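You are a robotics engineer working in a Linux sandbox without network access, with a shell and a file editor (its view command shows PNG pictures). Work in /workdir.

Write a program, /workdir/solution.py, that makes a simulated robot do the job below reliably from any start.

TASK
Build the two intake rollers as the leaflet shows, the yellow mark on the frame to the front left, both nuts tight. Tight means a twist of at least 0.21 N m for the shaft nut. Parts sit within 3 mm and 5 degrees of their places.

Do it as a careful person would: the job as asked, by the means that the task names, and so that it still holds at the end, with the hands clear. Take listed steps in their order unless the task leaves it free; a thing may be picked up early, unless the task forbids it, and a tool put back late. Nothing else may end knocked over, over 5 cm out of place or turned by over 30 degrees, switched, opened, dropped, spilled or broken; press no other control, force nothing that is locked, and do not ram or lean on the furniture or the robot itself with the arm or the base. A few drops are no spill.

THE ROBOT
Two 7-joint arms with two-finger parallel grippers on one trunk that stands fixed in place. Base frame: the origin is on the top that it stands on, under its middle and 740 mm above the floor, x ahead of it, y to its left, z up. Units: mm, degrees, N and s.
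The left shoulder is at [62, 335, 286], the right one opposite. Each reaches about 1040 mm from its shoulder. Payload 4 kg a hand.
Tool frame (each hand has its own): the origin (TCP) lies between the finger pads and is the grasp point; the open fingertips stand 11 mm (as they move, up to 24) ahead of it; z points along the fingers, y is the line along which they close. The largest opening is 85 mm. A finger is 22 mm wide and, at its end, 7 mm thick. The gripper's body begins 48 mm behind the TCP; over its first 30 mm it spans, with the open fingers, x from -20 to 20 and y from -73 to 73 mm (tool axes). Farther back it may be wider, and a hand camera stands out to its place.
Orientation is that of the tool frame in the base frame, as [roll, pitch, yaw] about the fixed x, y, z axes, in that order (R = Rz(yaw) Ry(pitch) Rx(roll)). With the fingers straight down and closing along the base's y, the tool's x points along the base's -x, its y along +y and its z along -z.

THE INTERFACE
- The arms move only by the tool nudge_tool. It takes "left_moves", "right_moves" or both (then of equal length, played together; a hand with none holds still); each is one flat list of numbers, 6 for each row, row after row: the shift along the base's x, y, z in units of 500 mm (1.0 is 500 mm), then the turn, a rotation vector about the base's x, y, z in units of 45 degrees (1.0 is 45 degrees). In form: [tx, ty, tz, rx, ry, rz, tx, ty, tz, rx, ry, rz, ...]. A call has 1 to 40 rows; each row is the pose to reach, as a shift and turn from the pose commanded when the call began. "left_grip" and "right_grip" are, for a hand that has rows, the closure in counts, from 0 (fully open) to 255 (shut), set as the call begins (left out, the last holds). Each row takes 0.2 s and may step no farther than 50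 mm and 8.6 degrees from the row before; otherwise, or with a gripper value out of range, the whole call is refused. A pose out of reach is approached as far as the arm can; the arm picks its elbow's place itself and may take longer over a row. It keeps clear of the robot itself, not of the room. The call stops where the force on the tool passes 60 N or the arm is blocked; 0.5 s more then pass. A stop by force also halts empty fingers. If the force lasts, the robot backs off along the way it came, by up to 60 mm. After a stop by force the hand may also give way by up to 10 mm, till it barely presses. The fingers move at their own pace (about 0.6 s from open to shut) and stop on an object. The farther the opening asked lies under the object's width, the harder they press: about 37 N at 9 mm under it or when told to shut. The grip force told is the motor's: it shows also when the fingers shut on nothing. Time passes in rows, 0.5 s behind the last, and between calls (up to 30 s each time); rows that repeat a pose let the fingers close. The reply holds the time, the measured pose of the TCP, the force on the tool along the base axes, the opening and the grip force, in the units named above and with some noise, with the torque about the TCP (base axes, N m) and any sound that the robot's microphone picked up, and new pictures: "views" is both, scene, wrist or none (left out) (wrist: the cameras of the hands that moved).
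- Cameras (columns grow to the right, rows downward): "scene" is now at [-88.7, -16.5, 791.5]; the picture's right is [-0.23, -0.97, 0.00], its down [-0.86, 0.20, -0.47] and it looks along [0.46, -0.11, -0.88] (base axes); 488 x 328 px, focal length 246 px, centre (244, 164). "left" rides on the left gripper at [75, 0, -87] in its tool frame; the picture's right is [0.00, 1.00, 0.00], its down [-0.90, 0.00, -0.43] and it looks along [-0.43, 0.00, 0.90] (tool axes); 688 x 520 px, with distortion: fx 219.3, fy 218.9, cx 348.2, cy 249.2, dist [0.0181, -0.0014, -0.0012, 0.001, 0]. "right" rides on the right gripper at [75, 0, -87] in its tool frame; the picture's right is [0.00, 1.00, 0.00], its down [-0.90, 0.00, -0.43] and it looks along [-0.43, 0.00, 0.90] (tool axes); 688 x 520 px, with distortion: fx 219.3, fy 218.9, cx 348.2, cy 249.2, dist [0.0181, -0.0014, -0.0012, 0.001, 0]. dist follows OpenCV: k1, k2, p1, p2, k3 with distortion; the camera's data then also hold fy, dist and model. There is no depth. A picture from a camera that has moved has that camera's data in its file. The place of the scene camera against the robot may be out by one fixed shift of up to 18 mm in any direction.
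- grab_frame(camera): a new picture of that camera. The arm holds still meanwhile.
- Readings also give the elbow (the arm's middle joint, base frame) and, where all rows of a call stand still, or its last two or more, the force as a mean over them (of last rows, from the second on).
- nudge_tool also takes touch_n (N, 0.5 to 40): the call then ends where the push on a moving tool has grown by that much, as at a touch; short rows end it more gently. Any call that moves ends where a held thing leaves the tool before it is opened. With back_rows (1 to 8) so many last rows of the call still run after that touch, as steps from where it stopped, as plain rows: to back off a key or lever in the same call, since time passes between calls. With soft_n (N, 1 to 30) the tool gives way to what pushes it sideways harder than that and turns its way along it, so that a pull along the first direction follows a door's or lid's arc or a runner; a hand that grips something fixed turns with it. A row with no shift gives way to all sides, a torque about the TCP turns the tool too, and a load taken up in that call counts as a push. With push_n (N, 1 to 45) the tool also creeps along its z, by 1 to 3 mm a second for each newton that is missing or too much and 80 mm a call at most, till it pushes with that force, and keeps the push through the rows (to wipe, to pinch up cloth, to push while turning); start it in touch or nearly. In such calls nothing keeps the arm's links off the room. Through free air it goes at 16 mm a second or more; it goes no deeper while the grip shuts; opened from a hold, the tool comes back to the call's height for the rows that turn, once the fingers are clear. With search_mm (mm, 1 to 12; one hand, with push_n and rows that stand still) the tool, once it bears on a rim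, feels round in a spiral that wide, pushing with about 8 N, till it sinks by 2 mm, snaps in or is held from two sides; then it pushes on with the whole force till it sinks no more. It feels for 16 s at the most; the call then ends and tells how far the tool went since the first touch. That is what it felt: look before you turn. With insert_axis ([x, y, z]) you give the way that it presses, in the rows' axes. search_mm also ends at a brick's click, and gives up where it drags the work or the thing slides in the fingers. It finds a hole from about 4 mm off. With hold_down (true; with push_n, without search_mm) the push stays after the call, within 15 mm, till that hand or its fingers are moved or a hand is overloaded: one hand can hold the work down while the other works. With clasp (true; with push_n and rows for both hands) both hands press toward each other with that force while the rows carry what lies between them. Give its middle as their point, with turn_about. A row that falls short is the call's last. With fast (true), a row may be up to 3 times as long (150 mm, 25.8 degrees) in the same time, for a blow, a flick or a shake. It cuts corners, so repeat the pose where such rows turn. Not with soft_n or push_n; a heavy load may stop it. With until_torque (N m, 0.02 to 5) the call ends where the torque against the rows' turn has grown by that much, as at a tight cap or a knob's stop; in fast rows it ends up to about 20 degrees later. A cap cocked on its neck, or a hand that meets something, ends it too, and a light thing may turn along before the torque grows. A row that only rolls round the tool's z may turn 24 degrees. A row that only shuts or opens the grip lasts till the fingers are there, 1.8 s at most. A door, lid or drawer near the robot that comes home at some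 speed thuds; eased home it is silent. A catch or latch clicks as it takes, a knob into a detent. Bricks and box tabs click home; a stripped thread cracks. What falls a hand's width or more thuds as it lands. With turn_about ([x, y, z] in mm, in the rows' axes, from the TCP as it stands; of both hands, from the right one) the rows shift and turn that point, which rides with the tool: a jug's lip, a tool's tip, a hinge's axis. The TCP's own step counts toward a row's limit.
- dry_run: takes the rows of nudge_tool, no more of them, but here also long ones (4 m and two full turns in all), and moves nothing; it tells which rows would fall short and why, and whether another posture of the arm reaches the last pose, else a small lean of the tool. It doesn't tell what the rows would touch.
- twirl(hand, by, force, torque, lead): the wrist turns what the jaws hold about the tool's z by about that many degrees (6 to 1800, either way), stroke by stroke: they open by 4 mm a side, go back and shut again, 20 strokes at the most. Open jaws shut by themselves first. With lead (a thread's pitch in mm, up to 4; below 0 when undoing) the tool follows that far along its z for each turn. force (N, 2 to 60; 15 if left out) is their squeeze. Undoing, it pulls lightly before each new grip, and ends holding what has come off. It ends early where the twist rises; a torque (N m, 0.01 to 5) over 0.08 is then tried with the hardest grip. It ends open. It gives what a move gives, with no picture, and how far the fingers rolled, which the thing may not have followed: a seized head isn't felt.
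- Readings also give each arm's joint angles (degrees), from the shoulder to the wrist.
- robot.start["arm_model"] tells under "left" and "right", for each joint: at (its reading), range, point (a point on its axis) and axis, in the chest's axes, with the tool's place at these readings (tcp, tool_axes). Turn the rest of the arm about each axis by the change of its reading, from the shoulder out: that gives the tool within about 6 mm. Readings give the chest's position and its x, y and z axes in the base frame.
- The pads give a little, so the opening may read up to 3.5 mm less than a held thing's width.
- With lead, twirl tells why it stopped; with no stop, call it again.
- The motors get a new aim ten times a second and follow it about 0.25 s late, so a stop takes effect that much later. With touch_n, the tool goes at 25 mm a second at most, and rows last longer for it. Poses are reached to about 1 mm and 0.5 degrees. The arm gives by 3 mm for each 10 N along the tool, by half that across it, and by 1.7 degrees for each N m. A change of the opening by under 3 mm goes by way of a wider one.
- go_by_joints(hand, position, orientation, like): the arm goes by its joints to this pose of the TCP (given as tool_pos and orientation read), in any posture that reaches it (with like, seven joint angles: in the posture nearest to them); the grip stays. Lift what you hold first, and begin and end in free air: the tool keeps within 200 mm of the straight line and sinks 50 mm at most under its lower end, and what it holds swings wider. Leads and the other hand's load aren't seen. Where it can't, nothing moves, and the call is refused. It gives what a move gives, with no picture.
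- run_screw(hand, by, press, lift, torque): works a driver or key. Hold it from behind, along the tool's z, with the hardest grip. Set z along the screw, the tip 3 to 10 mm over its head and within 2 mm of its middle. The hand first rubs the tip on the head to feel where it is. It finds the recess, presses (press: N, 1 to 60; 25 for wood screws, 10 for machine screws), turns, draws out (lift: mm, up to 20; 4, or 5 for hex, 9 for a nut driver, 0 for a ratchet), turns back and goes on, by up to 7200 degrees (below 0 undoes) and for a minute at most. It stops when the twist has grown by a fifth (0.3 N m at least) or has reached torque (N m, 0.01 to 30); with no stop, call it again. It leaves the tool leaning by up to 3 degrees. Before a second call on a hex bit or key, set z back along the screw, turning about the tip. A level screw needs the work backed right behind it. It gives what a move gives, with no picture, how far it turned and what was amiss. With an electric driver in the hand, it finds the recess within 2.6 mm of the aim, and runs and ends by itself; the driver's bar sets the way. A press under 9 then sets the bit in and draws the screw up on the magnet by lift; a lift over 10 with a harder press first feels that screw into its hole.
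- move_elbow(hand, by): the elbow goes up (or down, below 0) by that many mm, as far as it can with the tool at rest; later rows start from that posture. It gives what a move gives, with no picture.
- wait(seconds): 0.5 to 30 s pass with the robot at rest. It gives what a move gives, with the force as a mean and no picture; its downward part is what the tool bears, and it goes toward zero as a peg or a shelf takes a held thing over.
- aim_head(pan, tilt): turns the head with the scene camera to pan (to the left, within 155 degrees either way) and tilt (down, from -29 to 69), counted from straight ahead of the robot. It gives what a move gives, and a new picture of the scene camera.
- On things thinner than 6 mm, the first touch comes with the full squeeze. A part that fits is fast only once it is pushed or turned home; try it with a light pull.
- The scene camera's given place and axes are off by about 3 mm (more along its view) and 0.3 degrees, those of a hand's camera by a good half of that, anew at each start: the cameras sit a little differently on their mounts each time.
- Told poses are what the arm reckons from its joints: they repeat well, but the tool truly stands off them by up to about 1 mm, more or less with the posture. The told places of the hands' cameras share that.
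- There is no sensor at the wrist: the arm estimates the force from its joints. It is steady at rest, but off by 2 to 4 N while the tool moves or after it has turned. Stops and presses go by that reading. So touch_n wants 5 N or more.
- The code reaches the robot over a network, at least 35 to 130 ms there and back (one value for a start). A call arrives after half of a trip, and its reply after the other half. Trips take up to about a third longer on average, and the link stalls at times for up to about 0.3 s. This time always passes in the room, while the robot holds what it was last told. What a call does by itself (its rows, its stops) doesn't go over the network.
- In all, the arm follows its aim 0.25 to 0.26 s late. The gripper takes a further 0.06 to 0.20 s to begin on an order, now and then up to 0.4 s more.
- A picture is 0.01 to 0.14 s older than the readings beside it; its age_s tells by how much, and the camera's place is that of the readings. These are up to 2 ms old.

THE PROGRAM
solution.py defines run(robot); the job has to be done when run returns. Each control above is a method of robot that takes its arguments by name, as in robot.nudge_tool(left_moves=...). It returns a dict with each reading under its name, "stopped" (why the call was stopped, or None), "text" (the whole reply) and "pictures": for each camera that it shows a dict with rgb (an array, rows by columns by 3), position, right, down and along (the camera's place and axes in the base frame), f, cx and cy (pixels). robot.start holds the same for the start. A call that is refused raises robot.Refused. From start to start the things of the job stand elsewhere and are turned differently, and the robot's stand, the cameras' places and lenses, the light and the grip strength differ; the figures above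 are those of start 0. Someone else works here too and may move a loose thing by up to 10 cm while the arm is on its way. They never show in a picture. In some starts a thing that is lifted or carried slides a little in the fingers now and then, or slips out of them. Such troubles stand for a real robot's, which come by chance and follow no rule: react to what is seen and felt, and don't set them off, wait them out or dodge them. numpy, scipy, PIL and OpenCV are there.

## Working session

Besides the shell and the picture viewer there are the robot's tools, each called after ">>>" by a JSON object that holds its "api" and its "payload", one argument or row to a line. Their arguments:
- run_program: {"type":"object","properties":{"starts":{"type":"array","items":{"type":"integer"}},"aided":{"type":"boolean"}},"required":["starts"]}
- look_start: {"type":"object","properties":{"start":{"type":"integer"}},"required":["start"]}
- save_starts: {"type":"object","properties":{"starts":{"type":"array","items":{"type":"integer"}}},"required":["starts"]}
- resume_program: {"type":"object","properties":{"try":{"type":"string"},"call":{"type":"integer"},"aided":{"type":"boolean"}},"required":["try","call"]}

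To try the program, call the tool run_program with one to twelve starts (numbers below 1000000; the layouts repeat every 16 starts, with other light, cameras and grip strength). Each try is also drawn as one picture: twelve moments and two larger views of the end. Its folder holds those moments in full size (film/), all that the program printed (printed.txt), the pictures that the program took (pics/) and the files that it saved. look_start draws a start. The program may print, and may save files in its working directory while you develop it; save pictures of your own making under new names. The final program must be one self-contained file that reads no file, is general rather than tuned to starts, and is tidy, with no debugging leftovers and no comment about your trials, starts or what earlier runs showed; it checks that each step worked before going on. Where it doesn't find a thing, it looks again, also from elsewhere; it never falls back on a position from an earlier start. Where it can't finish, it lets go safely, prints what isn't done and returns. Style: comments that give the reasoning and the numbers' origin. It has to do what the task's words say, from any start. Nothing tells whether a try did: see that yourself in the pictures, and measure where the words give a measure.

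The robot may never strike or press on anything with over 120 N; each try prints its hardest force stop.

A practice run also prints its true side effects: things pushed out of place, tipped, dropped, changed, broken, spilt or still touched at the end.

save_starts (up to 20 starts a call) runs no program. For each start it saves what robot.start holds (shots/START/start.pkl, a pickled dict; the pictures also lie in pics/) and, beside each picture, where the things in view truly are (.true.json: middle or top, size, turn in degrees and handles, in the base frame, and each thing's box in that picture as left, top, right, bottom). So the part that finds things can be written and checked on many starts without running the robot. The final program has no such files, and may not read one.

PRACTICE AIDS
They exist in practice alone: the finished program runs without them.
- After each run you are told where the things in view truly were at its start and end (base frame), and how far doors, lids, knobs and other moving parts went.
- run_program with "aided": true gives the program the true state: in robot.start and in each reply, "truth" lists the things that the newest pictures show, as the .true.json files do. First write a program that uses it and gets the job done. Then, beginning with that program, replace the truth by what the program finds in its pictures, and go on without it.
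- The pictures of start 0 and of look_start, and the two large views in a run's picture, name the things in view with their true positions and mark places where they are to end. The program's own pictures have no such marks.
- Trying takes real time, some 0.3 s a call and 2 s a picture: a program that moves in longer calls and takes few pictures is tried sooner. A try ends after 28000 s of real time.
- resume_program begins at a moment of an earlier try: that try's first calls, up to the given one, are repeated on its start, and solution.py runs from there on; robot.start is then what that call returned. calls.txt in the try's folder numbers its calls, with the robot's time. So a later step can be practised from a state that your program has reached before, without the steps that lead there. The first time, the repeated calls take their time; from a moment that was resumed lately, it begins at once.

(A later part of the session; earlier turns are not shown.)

```bash
cd /workdir && cat src/h_build.py
```

```text
# ---------------------------------------------------------------------------------------------------------------------
# The job
# ---------------------------------------------------------------------------------------------------------------------

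TOUCH = 8.0             # N; the arm's force reading is off by up to 4 while it moves
PASS_OVER = 14.0        # of plate and nut over the studs while they go sideways: room for a slide in the fingers
NUT_TORQUE = 0.40       # N m: the 0.21 asked for, and room for the wrist's error of up to 0.15
CHECK_TORQUE = 0.30     # for the second try, as a weak grip begins to slide on the knurl at 0.4
NUT_RUN = (1700, 2400)  # degrees within which a nut gets tight: it has 7.5 mm to go on the thread, which are 2160
SURVEY_Z = 320.0
SURVEY = [((350, 430), (400, -130)), ((570, 400), (630, -130)), ((630, 130), (570, -400)), ((400, 130), (350, -430))]


def bottom(tool, load):
    """Height of the lower face of a part that is held level."""
    return apply(tool, load.place)[2] - HEIGHT[load.kind] / 2


class Builder:
    def __init__(self, robot):
        self.link = Link(robot)
        self.arms = (Arm(self.link, 'left'), Arm(self.link, 'right'))
        self.bench = self.planner = None
        self.last_place = None      # of the part last worked on: where to look first if it goes missing
        self.searches = 0
        self.rolls = ([], [])       # how far the fingers have turned each shaft's nut, call by call
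        self.tight = []             # shafts whose nut is tight

    # Looking ---------------------------------------------------------------------------------------------------------

    def move_both(self, targets):
        count = max(len(arm.steps_to(target)) for arm, target in zip(self.arms, targets))
        steps = {arm.name: arm.steps_to(target, count=count) for arm, target in zip(self.arms, targets)}
        self.link.call('nudge_tool', **{f'{name}_moves': as_rows([*rows, rows[-1]]) for name, rows in steps.items()})

    def survey(self, shift):
        """Both cameras look down from four places each, well over anything on the table, and the model is set up."""
        self.move_both([shifted(arm.tool, UP * max(0, SURVEY_Z + 50 - arm.tool[2, 3])) for arm in self.arms])
        for arm, place in zip(self.arms, SURVEY[0]):
            arm.swing(backward(arm.side, pose((*place, SURVEY_Z + 50), lean(0, 10))[None], 0, 1)[0])
        shots = {arm: [] for arm in self.arms}
        for places in SURVEY:
            self.move_both([pose(np.add((*place, SURVEY_Z), shift), lean(0, 10)) for place in places])
            for arm in self.arms:
                shots[arm].append((arm.picture(), [each.joints for each in self.arms]))
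        views = []
        for arm in self.arms:
            arm.offset = mount_offset([picture for picture, _ in shots[arm]], arm.tool)
            views += [View(picture, arm.offset, WIDE_OPEN, arm.name) for picture, _ in shots[arm]]
        board = find_board(views)
        owners = [(arm, postures) for arm in self.arms for _, postures in shots[arm]]
        for view, (arm, _) in zip(views, owners):
            arm.gain = balance(view, board, arm.gain)
        self.bench = Bench(board, find_frame(views, board), find_leaflet(views, board))
        self.planner = Planner(self.bench, self.arms)
        for view, (arm, postures) in zip(views, owners):
            self.cover(view, arm, postures)
        self.bench.parts = find_parts(views, self.bench)

    def cover(self, view, owner, postures):
        """Mark in a picture all that hides the table: the fixed things and the arms."""
        self.bench.cover(view)
        ball = unit(lattice(*[(-1, -0.4, 0.4, 1)] * 3))
        for arm, joints in zip(self.arms, postures):
            view.cover(post_points(BASE_RADIUS + 4, 0, SHOULDER[2], SHOULDER[:2] * (1, arm.side)))
            balls = arm_balls(arm.side, joints, arm.balls())[0]
            for *middle, radius, _ in balls[:16] if arm is owner else balls:
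                view.cover(middle + ball * (radius + 5))

    def look(self, arm, lifted=True):
        """A new picture. If the hand holds a part, its pose in the fingers is measured anew."""
        view = View(arm.picture(), arm.offset, arm.opening, arm.name)
        arm.gain = balance(view, self.bench.board, arm.gain)
        if arm.load is not None:
            if arm.load.kind == 'nut':
                where, arm.load.score = locate_held_nut(view, arm.tool, arm.load, lifted)
            else:
                where, arm.load.score = locate_held(view, arm.tool, arm.load)
            log('held', arm.load.kind, apply(inverse(arm.tool), where[:3, 3]), 'moved', where[:3, 3] - apply(arm.tool, arm.load.place), turn_vector(where[:3, :3] @ (arm.tool @ arm.load.pose)[:3, :3].T), arm.load.score)  # DEV
            arm.load.pose = inverse(arm.tool) @ where
            view.cover(SHAPES[arm.load.kind].corners(where @ np.diag([1.1, 1.1, 1, 1])))
        self.cover(view, arm, [each.joints for each in self.arms])
        return view

    def refresh(self, views, place, reach):
        """Bring the loose parts around a place up to date. Those that the views don't show are kept."""
        def local(point):
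            return apply(inverse(self.bench.board), point)[:2]

        def in_sight(part):
            rim = SHAPES[part.kind].corners(part.pose)
            return max(view.sees(rim).mean() for view in views) > 0.9

        # Each posture of an arm has its own error of about 1 mm, so the board's edge is taken from these views too.
        edge = rectangle(BOARD_HALF, BOARD_TOP, 6)
        edge = edge[np.linalg.norm(edge[:, :2] - local(place), axis=1) < 200]
        board, share = fit_outline(views, self.bench.board, unhidden(edge), SLIDE, (3, 2), WOOD_EDGE)
        log('board', (board - self.bench.board)[:2, 3], share)  # DEV
        if share > 0.4:
            self.bench.board = board
        kept = [part for part in self.bench.parts
                if np.abs(local(part.place) - local(place)).max() > reach - 6 or not in_sight(part)]
        found = find_parts(views, self.bench, local(place), (reach, reach), kept,
                           [part for part in self.bench.parts if part not in kept])
        self.bench.parts = self.bench.likeliest(kept + found)
        log('found', [(p.kind, p.place, tilt_of(p.pose), yaw_of(p.pose) % 60, p.score) for p in found])  # DEV
        return [part for part in found if part in self.bench.parts]

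    def inspect(self, plan):
        """Look closely at a part from two sides, ending over it. Returns it as now seen, or None if it has gone."""
        arm, visit = plan.arm, plan.visit
        back = -unit((visit.work[:3, 0] + visit.work[:3, 2]) * (1, 1, 0))
        asides = [shifted(visit.hover, rot_z(angle) @ back * far + UP * high)
                  for far, high in ((80, 0), (80, 50), (50, 20)) for angle in (0, 40, -40, 75, -75)]
        clear = (aside for aside in asides if self.planner.is_near(arm, [aside, visit.hover], visit.opening))
        arm.move(next(clear, arm.tool), opening=visit.opening)
        views = [self.look(arm)]
        arm.move(visit.hover)
        views.append(self.look(arm))
        hidden = False
        for reach in (75, 150):
            for part in self.refresh(views, visit.part.place, reach):
                if part.kind == visit.part.kind and np.linalg.norm(part.place - visit.part.place) < 15:
                    return part
            if visit.part in self.bench.parts:      # kept, as its place is not all in sight from this side
                self.bench.parts.remove(visit.part)
                hidden = True
        if hidden:
            self.planner.shun()
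        return None

    def search(self, kind, count, looks):
        """Look at up to so many places on the table, nearest the last work first, till count of a kind are known."""
        self.searches += 1
        aside = rot_z(137 * self.searches)[:, 0] * 45       # each search looks from somewhere else
        places = list(apply(self.bench.board, lattice((100, -120, -400), np.linspace(-460, 460, 5), [0])))
        if self.last_place is not None:
            first = self.last_place * (1, 1, 0)
            places = [first] + sorted(places, key=lambda place: np.linalg.norm(place - first))
        for place in places[:looks]:
            visits = []
            for azimuth, high in product(AZIMUTHS[::2], (320, 420)):
                eye, axes = place + aside + UP * high - rot_z(azimuth)[:, 0] * 50, lean(azimuth, 15)
                visits.append(Visit(pose(eye - axes @ CAMERA, axes), WIDE_OPEN, WIDE_OPEN, high / 10, hover=0))
            try:
                plan = self.planner.choose(self.arms, visits)
            except Trouble:
                continue
            self.planner.travel(plan)
            plan.arm.move(plan.visit.work, opening=WIDE_OPEN)
            self.refresh([self.look(plan.arm)], place, 220)
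            if len(self.bench.loose(kind)) >= count:
                return

    # Taking and setting down -----------------------------------------------------------------------------------------

    def pick(self, kind, onward):
        """Take the part of a kind that is easiest to get, once a close look has confirmed it."""
        seen = None
        for attempt in range(7):
            if not self.bench.loose(kind):
                self.search(kind, 1, None)
            if not self.bench.loose(kind):
                raise Trouble('no such part is to be seen on the table')
            plan = self.plan_grip([seen] if seen else self.bench.loose(kind), onward)
            self.last_place = plan.visit.part.place
            self.planner.travel(plan)
            if plan.visit.part is seen and (attempt > 2 or not plan.way):
                self.take(plan)
                return
            seen = self.inspect(plan)
        raise Trouble('the part is never where it was seen')

    def plan_grip(self, parts, onward):
        """The plan to take one of some parts or, if they are all hemmed in, one of their neighbours. Failing that,
        their sightings are in doubt: they are dropped, so that the parts are looked for anew."""
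        places = np.array([part.place for part in parts])
        near = [part for part in self.bench.parts if part not in parts and part.distance(places).min() < 50]
        for choice, ends in ((parts, onward), (near, None)):
            try:
                return self.planner.choose(self.arms, [visit for part in choice for visit in grips(part)], ends)
            except Trouble:
                continue
        self.bench.parts = [part for part in self.bench.parts if part not in parts]
        raise Trouble('no hand can get at the part')

    def take(self, plan):
        arm, visit, part = plan.arm, plan.visit, plan.visit.part
        arm.move(shifted(visit.work, UP * 40), opening=visit.opening)
        arm.move(visit.work, pace=5, touch_n=TOUCH)
        if arm.tool[2, 3] - visit.work[2, 3] > 2.5:
            raise Trouble('a finger met something on the way down')
        arm.grip(visit.shut - 10)
        if not -3.5 < arm.opening - visit.shut < 1.5:
            arm.grip(visit.opening)
            raise Trouble('the fingers did not close on the part')
        held = inverse(arm.tool) @ part.pose
        held[1, 3] = 0      # the fingers centre it, and square it to their pads
        aim = np.sign(held[1, 2]) * np.eye(3)[1] if abs(held[1, 2]) > 0.7 else unit(held[:3, 2] * (1, 0, 1))
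        arm.load = Part(part.kind, nudged(held, np.r_[0, 0, 0, np.degrees(np.cross(held[:3, 2], aim))]))
        arm.load.width = arm.opening
        self.bench.parts.remove(part)
        if part.kind == 'nut':
            self.look(arm, lifted=False)
        out = self.bench.way_out(part)
        if out.any():
            arm.shift(out, pace=5)
        arm.move(shifted(visit.hover, out), pace=20)
        self.look(arm)

    def release(self, arm):
        """Open a little, and draw the hand straight up."""
        width, arm.load = arm.opening, None
        arm.grip(width + 11)
        arm.shift(UP * 30, pace=15)

    def set_down(self, arm):
        """Put the held part on a free spot of the board, as near upright as the grip allows."""
        load, bench = arm.load, self.bench
        tilts = release_tilts(load.kind, load.pose)
        rest = 0 if tilts.min() < falls_upright(load.kind) + 8 else 90 if tilts.min() < 100 else 180
        angles = LEANS[np.abs(tilts - rest) < np.abs(tilts - rest).min() + 3]
        spots = apply(bench.board, lattice(np.arange(-90, 91, 20), np.arange(-310, 311, 20), [BOARD_TOP + 6]))
        room = self.planner.room(np.c_[spots, np.zeros(len(spots)), np.ones(len(spots))][:, None])[1]
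        room = np.minimum(room, np.hypot(*(spots - bench.frame[:3, 3])[:, :2].T) - 120)
        visits = []
        for _ in range(8):
            spot, free = spots[room.argmax()], room.max()
            room[np.linalg.norm(spots - spot, axis=1) < 70] = -np.inf
            for azimuth, angle in product(AZIMUTHS[::2], angles):
                tool = pose(spot - lean(azimuth, angle) @ load.place, lean(azimuth, angle))
                balls = placed(arm.balls(), tool[None])[0]
                tool = shifted(tool, UP * (BOARD_TOP + 2 - (balls[:, 2] - balls[:, 3]).min()))
                clash = self.planner.room(placed(arm.balls(), tool[None]))[1][0]
                cost = 30 * ramp(free, 60, 30) + 100 * ramp(clash, 3, 0)
                visits.append(Visit(tool, load.width + 11, load.width, cost, top=0))
        plan = self.planner.choose([arm], visits)
        self.planner.travel(plan)
        arm.move(plan.visit.hover)
        arm.move(shifted(plan.visit.work, -UP), pace=5, touch_n=TOUCH)
        where = arm.tool @ load.pose
        self.release(arm)
        base = face_up(where)
        where = nudged(where, np.r_[0, 0, 0, unit(np.cross(base[:3, 2], UP)) * (tilt_of(base) - rest % 180)])
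        bench.parts.append(Part(load.kind, resting(bench, load.kind, where[:3, 3], where[:3, :3])))

    def fetch(self, kind, shaft):
        """Get a part into the fingers the way it goes onto its shaft. Returns the arm."""
        angle = 0 if kind in ('plate', 'nut') else BORE_LEAN
        usual = inverse(tool_at(-UP * HEIGHT[kind] / 4, 90, angle, width_of(kind)))
        onward = {arm: self.planner.ends(arm, self.shaft_visits(kind, usual, shaft, True)) for arm in self.arms}
        for _ in range(6):
            if not self.holder:
                self.pick(kind, onward)
            if self.holder.load.kind == kind and self.sits_well(self.holder.load):
                return self.holder
            self.set_down(self.holder)
        raise Trouble('the part never sat well in the fingers')

    @property
    def holder(self):
        return next((arm for arm in self.arms if arm.load), None)

    @staticmethod
    def sits_well(load):
        """A part has to be well on the pads and clearly measured there; a ring has to show the camera its bore."""
        held = pose(rotation=lean(0, 20)) @ load.pose
        bore = lean(0, 20).T @ face_up(held)[:3, 2]
        if load.tries > 1 or slant(load.kind, held) > 90:
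            return False
        if load.kind in ('plate', 'nut'):
            depth = finger_tip(load.width) - load.place[2] + HEIGHT[load.kind] / 2
            on_pads = abs(load.place[0]) < load.width / 4 and depth > 3
            return on_pads and load.score > 0.3 and angle_between(bore, -UP) < 10
        return (load.score > 0.5 and angle_between(bore, unit(CAMERA - load.place)) < 6
                and angle_between(bore, lean(0, BORE_LEAN)[2]) < 8)

    # Building --------------------------------------------------------------------------------------------------------

    def aimed(self, held, place, yaw):
        """The tool pose that brings a held part's middle to a place, level, at a yaw against the frame."""
        level = pose(rotation=lean(0, 20))
        return pose(place, self.bench.frame[:3, :3] @ rot_z(yaw)) @ inverse(inverse(level) @ face_up(level @ held))

    def seat(self, kind, shaft):
        """Where the middle of the next part belongs."""
        z = self.bench.stack_top(shaft) + HEIGHT[kind] / 2
        return self.bench.frame[:3, 3] + UP * z if kind == 'plate' else self.bench.shaft_place(shaft, z)

    def shaft_visits(self, kind, held, shaft, any_yaw=False):
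        visits = []
        for yaw in (0, 180) if kind == 'plate' else range(30, 360, 60) if kind in WHEELS and not any_yaw else AZIMUTHS:
            tool = self.aimed(held, self.seat(kind, shaft), yaw)
            # The camera's housing must stay off the stud, and the fingers off the ring below: a ring slides the rest.
            fingers = apply(tool, (-PAD_HALF, 0, finger_tip(width_of(kind))))[2]
            short = max(0.0, TIP_Z + 14 - apply(tool, CAMERA)[2],
                        (kind != 'plate') * (self.bench.stack_top(shaft) + 0.5 - fingers))
            over = TIP_Z + (PASS_OVER if kind in ('plate', 'nut') else 6)
            visits.append(Visit(shifted(tool, UP * short), width_of(kind) + 11, width_of(kind),
                                hover=over - self.bench.stack_top(shaft) - short, yaw=yaw))
            if kind in ('plate', 'nut'):        # the hand steps back from there to look at the studs
                visits[-1].column[1] = visits[-1].hover @ pose((-145 if kind == 'plate' else -75, 0, 0))
        return visits

    def approach(self, arm, shaft):
        """Carry the held part to just over its stud. Returns the visit."""
        plan = self.planner.choose([arm], self.shaft_visits(arm.load.kind, arm.load.pose, shaft))
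        self.planner.travel(plan)
        arm.move(plan.visit.hover, pace=15)
        return plan.visit

    def find_tip(self, arm, shaft):
        """Where this arm, in this posture, sees a stud's tip. The frame is loose, so its model follows half way."""
        expected = self.bench.shaft_place(shaft, TIP_Z)
        tip = locate_tip(self.look(arm), expected)
        log('tip', None if tip is None else tip - expected)  # DEV
        if tip is None:
            arm.rise()
            aside = shifted(arm.tool, -90 * unit(arm.tool[:3, 0] * (1, 1, 0)))
            if self.planner.is_near(arm, [aside]):
                arm.move(aside)
            self.bench.frame = find_frame([self.look(arm)], self.bench.board, self.bench.frame)
            raise Trouble('the stud was not where it should be')
        self.bench.frame = shifted(self.bench.frame, (tip - expected) / 2)
        if not self.sits_well(arm.load):
            raise Trouble('the part has shifted in the fingers')
        return tip

    def sight_tip(self, arm, shaft, ahead):
        """Step till the stud is that far ahead of the plumb line from the camera, and find its tip."""
        arm.shift((self.bench.shaft_place(shaft) - apply(arm.tool, CAMERA + (ahead, 0, 0))) * (1, 1, 0), pace=25)
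        return self.find_tip(arm, shaft)

    def enter(self, arm, middle, yaw, ledge, twist):
        """Lower the held part over middle past a ledge. Its chamfer leads a part on from about 0.8 mm off. Beyond that
        the part is rubbed round on it in a spiral, and then tried again turned by twist either way."""
        load = arm.load

        def over(z, turned):
            return self.aimed(load.pose, (*middle[:2], z + HEIGHT[load.kind] / 2), yaw + turned)

        for turned in (0, twist, -twist):
            arm.move(over(min(ledge + 10, TIP_Z + 3), turned), pace=5, touch_n=TOUCH)
            if ledge < TIP_Z and bottom(arm.tool, load) > TIP_Z - 4:
                raise Trouble('the ring met the stud')
            arm.move(over(ledge - 7, turned), pace=3, touch_n=6)
            for radii in (None, (0.5, 1.2), (1.2, 2.0)):
                if radii:
                    steps = np.zeros((13, 6))
                    steps[:-1, :2] = polar(np.linspace(*radii, 12), np.arange(12) * 50)
                    arm.play(steps, push_n=4, insert_axis=[0, 0, -1])
                if load.kind == 'nut':      # it sinks so little that a slide in the fingers has to be counted
                    self.look(arm)
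                log('entry', apply(arm.tool, load.place)[:2] - middle[:2], bottom(arm.tool, load) - ledge, arm.read('wrist_force'))  # DEV
                if bottom(arm.tool, load) < ledge - (2.3 if load.kind == 'nut' else 3.5):
                    return
        load.tries += 1
        raise Trouble('the part does not go on')

    @staticmethod
    def lead_down(arm, z):
        """Lower the held part along its shaft till its lower face is at z or it meets its seat. Where it binds, the
        push is raised. Returns by how much it stays over z."""
        for push in (TOUCH + 2, TOUCH + 6, TOUCH + 10):
            arm.shift(UP * (z - bottom(arm.tool, arm.load)), pace=5, touch_n=push)
            log('seat', bottom(arm.tool, arm.load) - z, arm.read('wrist_force'))  # DEV
            if bottom(arm.tool, arm.load) < z + 5:
                break
        return bottom(arm.tool, arm.load) - z

    def thread_ring(self, arm, shaft):
        visit = self.approach(arm, shaft)
        tip = self.find_tip(arm, shaft)
        self.enter(arm, tip, visit.yaw, LEDGE_Z, 3)
        seat, lowest = self.bench.stack_top(shaft), bottom(visit.work, arm.load)
        # It is the fingers that make a ring bind; the last bit it slides by itself once they let go.
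        if self.lead_down(arm, seat - 2 if lowest < seat + 1 else lowest) > 13:
            raise Trouble('the ring binds on the shaft')
        self.bench.put(arm.load.kind, shaft)
        self.release(arm)

    def fit_plate(self, arm, shaft):
        visit = self.approach(arm, shaft)
        first, second = [self.sight_tip(arm, each, arm.load.place[0] + 10) for each in (0, 1)]
        along = second - first
        self.bench.frame = pose((first + second) / 2 * (1, 1, 0), rot_z(np.degrees(np.arctan2(-along[0], along[1]))))
        log('studs', np.linalg.norm(along), yaw_of(self.bench.frame))  # DEV
        middle = (first + second) / 2
        arm.move(self.aimed(arm.load.pose, middle + UP * (PASS_OVER + HEIGHT['plate'] / 2), visit.yaw), pace=25)
        self.enter(arm, middle, visit.yaw, TIP_Z, 1)
        seat = self.bench.stack_top(shaft)
        self.lead_down(arm, seat - 2)
        # With one hole on its stud and the other not, the plate tips in the fingers without much force.
        self.look(arm)
        holes = apply(arm.tool @ arm.load.pose, [(0, y, 0) for y in SHAFT_Y])
        log('holes', holes[:, 2] - seat - 4)  # DEV
        if holes[:, 2].max() - HEIGHT['plate'] / 2 > seat + 6:
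            raise Trouble('the plate does not go down over the studs')
        self.bench.put('plate', shaft)
        self.release(arm)

    def fit_nut(self, arm, shaft):
        load = arm.load
        visit = self.approach(arm, shaft)
        tip = self.sight_tip(arm, shaft, 0)
        self.bench.frame = shifted(self.bench.frame, tip - self.bench.shaft_place(shaft, TIP_Z))
        arm.move(self.aimed(load.pose, tip + UP * (PASS_OVER + HEIGHT['nut'] / 2), visit.yaw), pace=25)
        self.enter(arm, tip, visit.yaw, TIP_Z, 0)
        arm.load = None
        self.bench.put('nut', shaft)
        arm.grip(load.width + 8)

    def tighten(self, shaft):
        """Run a nut down that sits on its stud. It counts as tight when it has made its turns and a further try reaches
        the torque as well. That takes four calls; after twice as many it is left as it is."""
        opening, rolls = width_of('nut') + 8, self.rolls[shaft]
        # The fingers begin 5 mm over the plate, and follow the thread down by 3 mm in each call.
        fingertips = self.bench.shaft_place(shaft, self.bench.stack_top(shaft) - HEIGHT['nut'] + 5)
        visits = [Visit(tool_at(fingertips, azimuth, 0, opening), opening, opening, hover=30) for azimuth in AZIMUTHS]
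        plan = self.planner.choose(self.arms, visits)
        self.planner.travel(plan)
        arm, firm = plan.arm, False
        arm.move(plan.visit.work, pace=5, opening=opening, touch_n=TOUCH)
        while len(rolls) < 8:
            if firm and sum(rolls) < NUT_RUN[0]:        # too early: it has gone on askew
                rolls.append(-abs(arm.twirl(-180)['fingers rolled']))
                arm.grip(opening)
            down = sum(rolls) >= NUT_RUN[0 if firm else 1]
            arm.move(tool_at(fingertips, yaw_of(arm.tool), 0, opening), pace=5)     # off plumb it would drag the frame
            reply = arm.twirl(180, torque=CHECK_TORQUE) if down else arm.twirl(900, torque=NUT_TORQUE)
            rolls.append(reply['fingers rolled'])
            if arm.opening < width_of('nut') - 3:
                self.bench.stacks[shaft].pop()
                rolls.clear()
                raise Trouble('the nut has come off its stud')
            firm = 'rose to the torque' in reply['text']
            if down and firm:
                self.tight.append(shaft)
                return

    # Trouble ---------------------------------------------------------------------------------------------------------

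    def regain(self, arm, shaft):
        """A part lost right over its place may have fallen onto the shaft: feel for it wherever it could stop."""
        load, arm.lost = arm.lost, None
        self.last_place = apply(arm.tool, load.place)
        arm.grip(load.width + 11)
        if np.hypot(*(self.last_place - self.seat(load.kind, shaft))[:2]) > 6:
            return
        threaded = bottom(arm.tool, load) < TIP_Z - 3
        lowest = bottom(self.planner.last.visit.work, load)
        for z in {'nut': [TIP_Z - 3], 'plate': [TIP_Z, lowest]}.get(load.kind, [LEDGE_Z, lowest]):
            arm.shift(UP * (z - bottom(arm.tool, load)), pace=5, touch_n=TOUCH)
            arm.grip(load.width - 6)
            if arm.opening > load.width - 3:
                arm.grip(load.width - 10)
                arm.load = load
                return
            arm.grip(load.width + 11)
        if threaded and load.kind not in ('plate', 'nut'):      # the lowest seat is out of the fingers' reach
            self.bench.put(load.kind, shaft)

    def recover(self, kind, shaft):
        """Get the hands up, and see what has changed."""
        for arm in self.arms:
            if arm.lost:
                self.regain(arm, shaft)
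            arm.rise()
        if self.holder:
            self.look(self.holder)
        elif self.bench.unbuilt(kind):
            self.search(kind, self.bench.unbuilt(kind), 3)

    def add(self, kind, shaft):
        """Put the next part on. After trouble the step is begun anew, and in another posture if it recurs."""
        done = self.bench.built
        fit = {'plate': self.fit_plate, 'nut': self.fit_nut}.get(kind, self.thread_ring)
        self.planner.shunned.clear()
        for attempt in range(8):
            try:
                if attempt:
                    self.recover(kind, shaft)
                if self.bench.built == done:
                    fit(self.fetch(kind, shaft), shaft)
                if kind == 'nut' and shaft not in self.tight:
                    self.tighten(shaft)
                self.planner.last.arm.rise()
                return
            except Trouble as trouble:
                print(f'{NAMES[kind]}: {trouble}')
                log('== TROUBLE', kind, trouble)  # DEV
                if self.planner.last and (attempt or isinstance(trouble, Blocked)):
                    self.planner.shun()
        raise Trouble(f'the {NAMES[kind]} could not be put on')

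    def build(self):
        for shift in ((0, 0, 0), (-40, 30, 50), (30, -40, 25)):
            try:
                self.survey(shift)
                break
            except Trouble as trouble:
                print(f'survey: {trouble}')
        else:
            raise Trouble('the table could not be made out')
        for kind, shaft in JOBS[self.bench.built:]:
            checkpoint(self)  # DEV
            self.add(kind, shaft)
        checkpoint(self)  # DEV

    def withdraw(self):
        """Put down what is still held, and take both hands away from the work."""
        for arm in sorted(self.arms, key=lambda arm: arm.load is None):
            for step in (arm.rise, lambda: arm.load and self.set_down(arm),
                         lambda: self.planner.park(arm, self.planner.rests(arm)[0])):
                try:
                    step()
                except Trouble as trouble:
                    print(f'{arm.name} hand: {trouble}')

    def undone(self):
        built = self.bench.built if self.bench else 0
        jobs = [f'{NAMES[kind]} on {SHAFT_NAMES[shaft]}' for kind, shaft in JOBS[built:]]
        return jobs + [f'tightening the nut on {SHAFT_NAMES[shaft]}' for shaft in (0, 1) if shaft not in self.tight]


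def run(robot):
    builder = Builder(robot)
    try:
        builder.build()
    except Trouble as trouble:
        print(f'Stopping: {trouble}.')
    if builder.planner:
        builder.withdraw()
    undone = builder.undone()
    print(f'Not done: {"; ".join(undone)}.' if undone else 'Both rollers are built and both nuts are tight.')
```

```bash
cd /workdir && cat src/f_arm.py; sed -n 1,60p src/a_geom.py
```

```text
# ---------------------------------------------------------------------------------------------------------------------
# The arms
# ---------------------------------------------------------------------------------------------------------------------

# From the robot's arm model, without its sideways offsets of about 12 mm: good to a few degrees in each joint.
SHOULDER, UPPER_ARM, FOREARM, HAND = np.array([60.0, 330.0, 285.9]), 420.8, 314.3, 309.5
JOINT_LOW = np.array([-175, -126, -175, 12, -175, -117, -175.0])        # the elbow is kept from stretching out
JOINT_HIGH = np.array([175, 126, 175, 145, 175, 117, 175.0])
JOINT_SPEED = 23.0                          # degrees a second of go_by_joints
BASE_RADIUS, POLE, POLE_RADIUS = 47.0, (-55.0, 0.0), 45.0
CAMERA = np.array([75.0, 0.0, -87.0])       # in tool axes
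TRAVEL_Z = 228.0                            # TCP height at which fingers and load pass 25 mm over the shafts
CARRY_Z = 100.0                             # the same for the loose parts
PAD_HALF, WIDE_OPEN = 11.0, 85.0
OPENINGS, COUNTS = (0, 11.2, 21.5, 41.2, 52.3, 65.2, 72.5, 85), (255, 220, 190, 130, 100, 60, 40, 0)


def lean(azimuth, angle):
    """Tool axes for fingers that point down, tipped by angle toward the azimuth, with the camera on that side."""
    return rot_z(azimuth) @ rot_y(-angle) @ np.diag([1.0, -1.0, -1.0])


def finger_tip(opening):
    """How far the fingertips stand ahead of the TCP: they swing on links of 57.15 mm, from 11 (open) to 24 (shut)."""
    return 24.8 - 57.15 + np.sqrt(57.15 ** 2 - (opening / 2 - 5.4) ** 2)


def hand_balls(opening):
    """The hand as balls in tool axes: x, y, z, radius, and how many mm of room count as one for that ball."""
    y, z = opening / 2, finger_tip(opening)
    finger = [(x, y + out, z, 0, 1) for x in (-PAD_HALF, PAD_HALF) for out in (0, 7.5)]
    finger += [(x, y + 3.8, z - back, 3.8, 1) for x in (-7.2, 0, 7.2) for back in (3.8, 10, 17, 26)]
    finger += [(x, y + out, z - back, r, 1) for x in (-4, 4) for out, back, r in ((9, 16, 7), (10, 27, 9))]
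    finger += [(0, y + 15, z - 38, 14, 2), (0, y + 20, z - 50, 17, 2), (0, max(y + 15, 42), -55, 22, 3),
               (0, 46, -82, 25, 3), (0, 18, -66, 24, 3)]
    body = [(0, 0, -112, 44, 4), (84, 0, -107, 32, 2), (55, 0, -130, 28, 4)]
    body += [(0, 0, back, 48, 5) for back in (-155, -205, -255)] + [(0, 0, -HAND, 62, 5)]
    return np.vstack([finger, np.multiply(finger, (1, -1, 1, 1, 1)), body])


def forward(side, joints):
    """Elbows, wrists and tool poses for rows of joint angles; side is 1 for the left arm, -1 for the right."""
    q = np.atleast_2d(joints) * (-side, 1, side, 1, side, 1, side)
    upper = Rotation.from_euler('ZY', q[:, :2], degrees=True)
    fore = upper * Rotation.from_euler('ZY', q[:, 2:4], degrees=True)
    hand = fore * Rotation.from_euler('ZYZ', q[:, 4:] + (0, 0, 180), degrees=True)
    elbows = SHOULDER * (1, side, 1) + upper.apply(UP * UPPER_ARM)
    wrists = elbows + fore.apply(UP * FOREARM)
    tools = np.tile(np.eye(4), (len(q), 1, 1))
    tools[:, :3, :3], tools[:, :3, 3] = hand.as_matrix(), wrists + hand.apply(UP * HAND)
    return elbows, wrists, tools


def backward(side, tools, swivel, flip):
    """Joint angles for tool poses, with the third joint at swivel and the sixth of the sign flip. A pose out of reach
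    comes out with the elbow straight, which is past JOINT_LOW."""
    reach = tools[:, :3, 3] - HAND * tools[:, :3, 2] - SHOULDER * (1, side, 1)
    bend = np.arccos(np.clip(((reach ** 2).sum(1) - UPPER_ARM ** 2 - FOREARM ** 2) / (2 * UPPER_ARM * FOREARM), -1, 1))
    wrist = np.c_[FOREARM * np.sin(bend), 0 * bend, UPPER_ARM + FOREARM * np.cos(bend)] @ rot_z(side * swivel).T
    out = (reach[:, :2] ** 2).sum(1) - wrist[:, 1] ** 2
    level = np.sqrt(np.maximum(out, 0))
    q = np.degrees(np.c_[np.arctan2(reach[:, 1], reach[:, 0]) - np.arctan2(wrist[:, 1], level),
                         np.arctan2(level, reach[:, 2]) - np.arctan2(wrist[:, 0], wrist[:, 2]),
                         np.full(len(bend), np.radians(side * swivel)), bend * (out > 0)])
    fore = Rotation.from_euler('ZY', q[:, :2], degrees=True) * Rotation.from_euler('ZY', q[:, 2:], degrees=True)
    m = fore.inv().as_matrix() @ tools[:, :3, :3]
    hand = np.c_[np.arctan2(flip * m[:, 1, 2], flip * m[:, 0, 2]), flip * np.arccos(np.clip(m[:, 2, 2], -1, 1)),
                 np.arctan2(-flip * m[:, 2, 1], flip * m[:, 2, 0])]
    return wrap(np.c_[q, np.degrees(hand)]) * (-side, 1, side, 1, side, 1, side)


def within_range(path):
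    """Whether rows of joint angles keep off the joints' ends, and off a straight wrist."""
    return (np.minimum(path - JOINT_LOW, JOINT_HIGH - path) > 5).all() and np.abs(path[:, 5]).min() > 10


def wrist_bent(joints):
    return np.r_[joints[:5], np.copysign(max(abs(joints[5]), 30), joints[5]), joints[6]]


def placed(balls, tools):
    """Balls given in tool axes at each of some tool poses: poses x balls x 5."""
    out = np.tile(balls, (len(tools), 1, 1))
    out[..., :3] = balls[:, :3] @ tools[:, :3, :3].transpose(0, 2, 1) + tools[:, None, :3, 3]
    return out


def link_balls(start, end, radius):
    points = start[:, None] + (end - start)[:, None] * np.linspace(0, 1, 8)[:, None]
    return np.concatenate([points, np.broadcast_to((radius, 5), points.shape[:2] + (2,))], -1)


def arm_balls(side, joints, hand):
    """Upper arm (8 balls), forearm (8) and hand for rows of joint angles."""
    elbows, wrists, tools = forward(side, joints)
    return np.concatenate([link_balls(0 * elbows + SHOULDER * (1, side, 1), elbows, 62), link_balls(elbows, wrists, 60),
                           placed(hand, tools)], 1)


def between(start, end, count):
    """Poses on the straight way from one to another, without the first."""
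    spin = turn_vector(end[:3, :3] @ start[:3, :3].T)
    step = np.r_[end[:3, 3] - start[:3, 3], spin]
    return np.array([nudged(start, step * (i + 1) / count) for i in range(count)])


class Blocked(Trouble):
    """The arm could not make a move."""


class Link:
    """The robot and its newest readings."""

    def __init__(self, robot):
        self.robot, self.readings = robot, dict(robot.start)

    def call(self, control, **arguments):
        try:
            reply = getattr(self.robot, control)(**arguments)
        except self.robot.Refused as refusal:
            raise Blocked(f'{control} was refused: {refusal}') from None
        self.readings.update(reply)
        return reply


def as_rows(steps):
    """Steps of shift (mm) and turn (degrees) in the units of nudge_tool."""
    return [float(value) for value in (np.atleast_2d(steps) / (500, 500, 500, 45, 45, 45)).ravel()]


class Arm:
    """One arm. Moves are reckoned from the measured pose, so the lag that friction leaves is made up as it goes."""

    def __init__(self, link, name):
        self.link, self.name, self.side = link, name, 1 if name == 'left' else -1
        self.offset, self.gain = np.zeros(3), np.ones(3)        # of its camera
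        self.load = None                                        # the held part, its pose in tool axes
        self.lost = None                                        # the load that has just slipped out

    def read(self, what):
        return np.array(self.link.readings[f'{self.name}_{what}'], float)

    @property
    def tool(self):
        rotation = Rotation.from_euler('xyz', self.read('orientation'), degrees=True)
        return pose(self.read('tool_pos'), rotation.as_matrix())

    @property
    def joints(self):
        return self.read('joint angles')

    @property
    def opening(self):
        return float(self.read('opening'))

    def balls(self, opening=None):
        """The hand with its load."""
        balls = hand_balls(self.opening if opening is None else opening)
        if self.load is None:
            return balls
        rims = SHAPES[self.load.kind].corners(self.load.pose)[::2]
        return np.vstack([balls, np.c_[rims, np.zeros(len(rims)), np.ones(len(rims))]])

    def checked(self, reply):
        if self.load is not None and self.opening < self.load.width - 4:
            self.load, self.lost = None, self.load
            raise Trouble('the part slipped out of the fingers')
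        if 'out of reach' in reply['text']:
            raise Blocked('the arm fell short of a pose')
        return reply

    def play(self, steps, opening=None, **options):
        """Run rows. A stop that no option asked for is trouble."""
        expected = bool(options.keys() & {'touch_n', 'push_n', 'until_torque'})
        if opening is not None:
            options[f'{self.name}_grip'] = int(round(np.interp(opening, OPENINGS, COUNTS)))
        reply = self.checked(self.link.call('nudge_tool', **{f'{self.name}_moves': as_rows(steps)}, **options))
        # The robot may notice a slip one call later than the opening shows it.
        if reply['stopped'] and not expected and (self.load or 'left the tool' not in reply['stopped']):
            raise Blocked(f'the arm was stopped: {reply["stopped"]}')
        return reply

    def steps_to(self, target, pace=40.0, count=1):
        step = np.r_[target[:3, 3] - self.tool[:3, 3], turn_vector(target[:3, :3] @ self.tool[:3, :3].T)]
        count = int(np.ceil(max(count, min(38, np.linalg.norm(step[:3]) / pace), np.linalg.norm(step[3:]) / 7)))
        return step * np.arange(1, count + 1)[:, None] / count

    def move(self, target, pace=40.0, **options):
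        """Go straight to a pose at pace mm a row; the last row is repeated so that the hand comes to rest."""
        steps = self.steps_to(target, pace)
        return self.play(np.vstack([steps, steps[-1]]), **options)

    def shift(self, by, pace=40.0, **options):
        return self.move(shifted(self.tool, by), pace, **options)

    def grip(self, opening):
        self.play(np.zeros((2, 6)), opening)

    def rise(self):
        """Straight up to the travel height, or as far as the arm reaches. All that may hang over the hand is the robot
        itself, and then there is room ahead."""
        if self.tool[2, 3] < TRAVEL_Z - 5:
            try:
                self.shift(UP * (TRAVEL_Z - self.tool[2, 3]), pace=20)
            except Blocked:
                if self.tool[0, 3] < SHOULDER[0] + 200:
                    self.shift(np.array([60, 0, 0]), pace=20)
                    self.shift(UP * (TRAVEL_Z - self.tool[2, 3]), pace=20)
                elif self.tool[2, 3] < 90:      # the fingers are still among the loose parts
                    raise

    def swing(self, joints, splits=2):
        """Go to a posture by the joints; where the robot won't take that way at once, in halves."""
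        tool = forward(self.side, joints)[2][0]
        angles = Rotation.from_matrix(tool[:3, :3]).as_euler('xyz', degrees=True)
        try:
            reply = self.link.call('go_by_joints', hand=self.name, position=tool[:3, 3].tolist(),
                                   orientation=angles.tolist(), like=joints.tolist())
        except Blocked:
            if not splits:
                raise
            for stop in (wrist_bent((self.joints + joints) / 2), joints):
                self.swing(stop, splits - 1)
            return
        if self.checked(reply)['stopped']:
            raise Blocked(f'the arm was stopped: {reply["stopped"]}')

    def twirl(self, by, **options):
        return self.link.call('twirl', hand=self.name, by=by, lead=float(np.copysign(PITCH, by)), **options)

    def follow(self, way):
        for stop in way:
            if stop.shape == (4, 4):
                self.move(stop)
            else:
                self.swing(stop)

    def picture(self):
        return self.link.call('grab_frame', camera=self.name)['pictures'][self.name]


"""Build the two intake rollers of the leaflet.

The hands survey the table and a small model of it is kept (board, frame, leaflet, loose parts). Each ring is then
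taken with the tool leaning so that the hand camera looks straight down its bore, measured in the fingers, set on its
shaft and led down it. Rings that lie, lean or sit in a tight corner are first stood upright on the board. The side
plate and the two nuts follow. Lengths are in mm, angles in degrees, everything in the base frame unless said.
"""
from functools import cached_property
from itertools import chain, product

import cv2
import numpy as np
from scipy import ndimage
from scipy.spatial.transform import Rotation

# ---------------------------------------------------------------------------------------------------------------------
# The kit, as measured in close pictures. Board and frame axes: x to their front (label, yellow mark), y along them.
# ---------------------------------------------------------------------------------------------------------------------

# Leaflet steps 2 to 8, from the bottom: (shaft at the yellow mark, other shaft). Step 9 is the plate, 10 the nuts.
STEPS = [('long', 'short'), ('green', 'orange'), ('short', 'short'), ('orange', 'green'),
         ('short', 'short'), ('green', 'orange'), ('short', 'long')]
JOBS = [(kind, shaft) for kinds in STEPS for shaft, kind in enumerate(kinds)] + [('plate', 0), ('nut', 0), ('nut', 1)]
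KIT = {'green': 3, 'orange': 3, 'plate': 1, 'nut': 2, 'short': 6, 'long': 2}
NAMES = {'green': 'green wheel', 'orange': 'orange wheel', 'plate': 'side plate', 'nut': 'shaft nut',
         'short': 'short spacer', 'long': 'long spacer'}
SHAFT_NAMES = ('the shaft at the yellow mark', 'the other shaft')
WHEELS = ('green', 'orange')
RADIUS = {'green': 25.2, 'orange': 25.2, 'short': 10.6, 'long': 10.6, 'nut': 14.3}
HEIGHT = {'green': 19.05, 'orange': 19.05, 'short': 12.7, 'long': 25.4, 'nut': 14.0, 'plate': 8.0}
BORE = {'short': 7.45, 'long': 7.45, 'nut': 4.0, 'plate': 4.25}
COLLAR = (8.0, 4.0)     # radius and height of the collar under a nut's knurled head; a nut only goes on collar first
PLATE_HALF = (19.0, 75.0)
PLATE_HOLES = (-55.0, -22.0, 0.0, 22.0, 55.0)

TABLE, TABLE_HALF = (-209.0, 0.0), (396.0, 595.0)
BOARD_HALF, BOARD_TOP = (150.0, 398.0), 12.0
PEGS = [(75, s * y) for s in (-1, 1) for y in (140, 200, 260)] + [(-5, -285), (-5, 285), (-90, 350), (-15, 350)]
PEG_RADIUS, PEG_TOP = 6.0, 21.0
RAILS, RAIL_HALF, RAIL_TOP = [(-53, -355), (13, -355)], (4.0, 24.0), 22.0
LABEL, LABEL_HALF = (138.0, 0.0), (8.0, 55.0)

FRAME_HALF, FRAME_TOP, SEAT_Z = (46.2, 93.0), 28.0, 29.0
MARK = (38.0, -55.0)
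SHAFT_Y = (-55.0, 55.0)             # the corners of both hexagons point along the frame
LEDGE_Z, HEX_TOP = 147.0, 151.0      # foot and head of the hexagon's chamfer; a ring that is off catches at the foot
TIP_Z, TIP_RADII = 170.0, (3.0, 3.2, 3.5, 3.8)       # a stud's end, from its flat out to the foot of its chamfer
PITCH = 1.25            # of the M8 studs; a nut drops 4 mm onto one before its thread takes

# The leaflet's sheet leans back at 60 degrees; x is the way it faces, from the middle of its stand.
SHEET_HALF, SHEET_FOOT, SHEET_HEAD, SHEET_TOP = 210.0, 99.0, -52.0, 266.0
STAND_HALF = (100.0, 210.0)

UP = np.array([0.0, 0.0, 1.0])


class Trouble(Exception):
    """A step did not work out; the caller may try it another way."""
```

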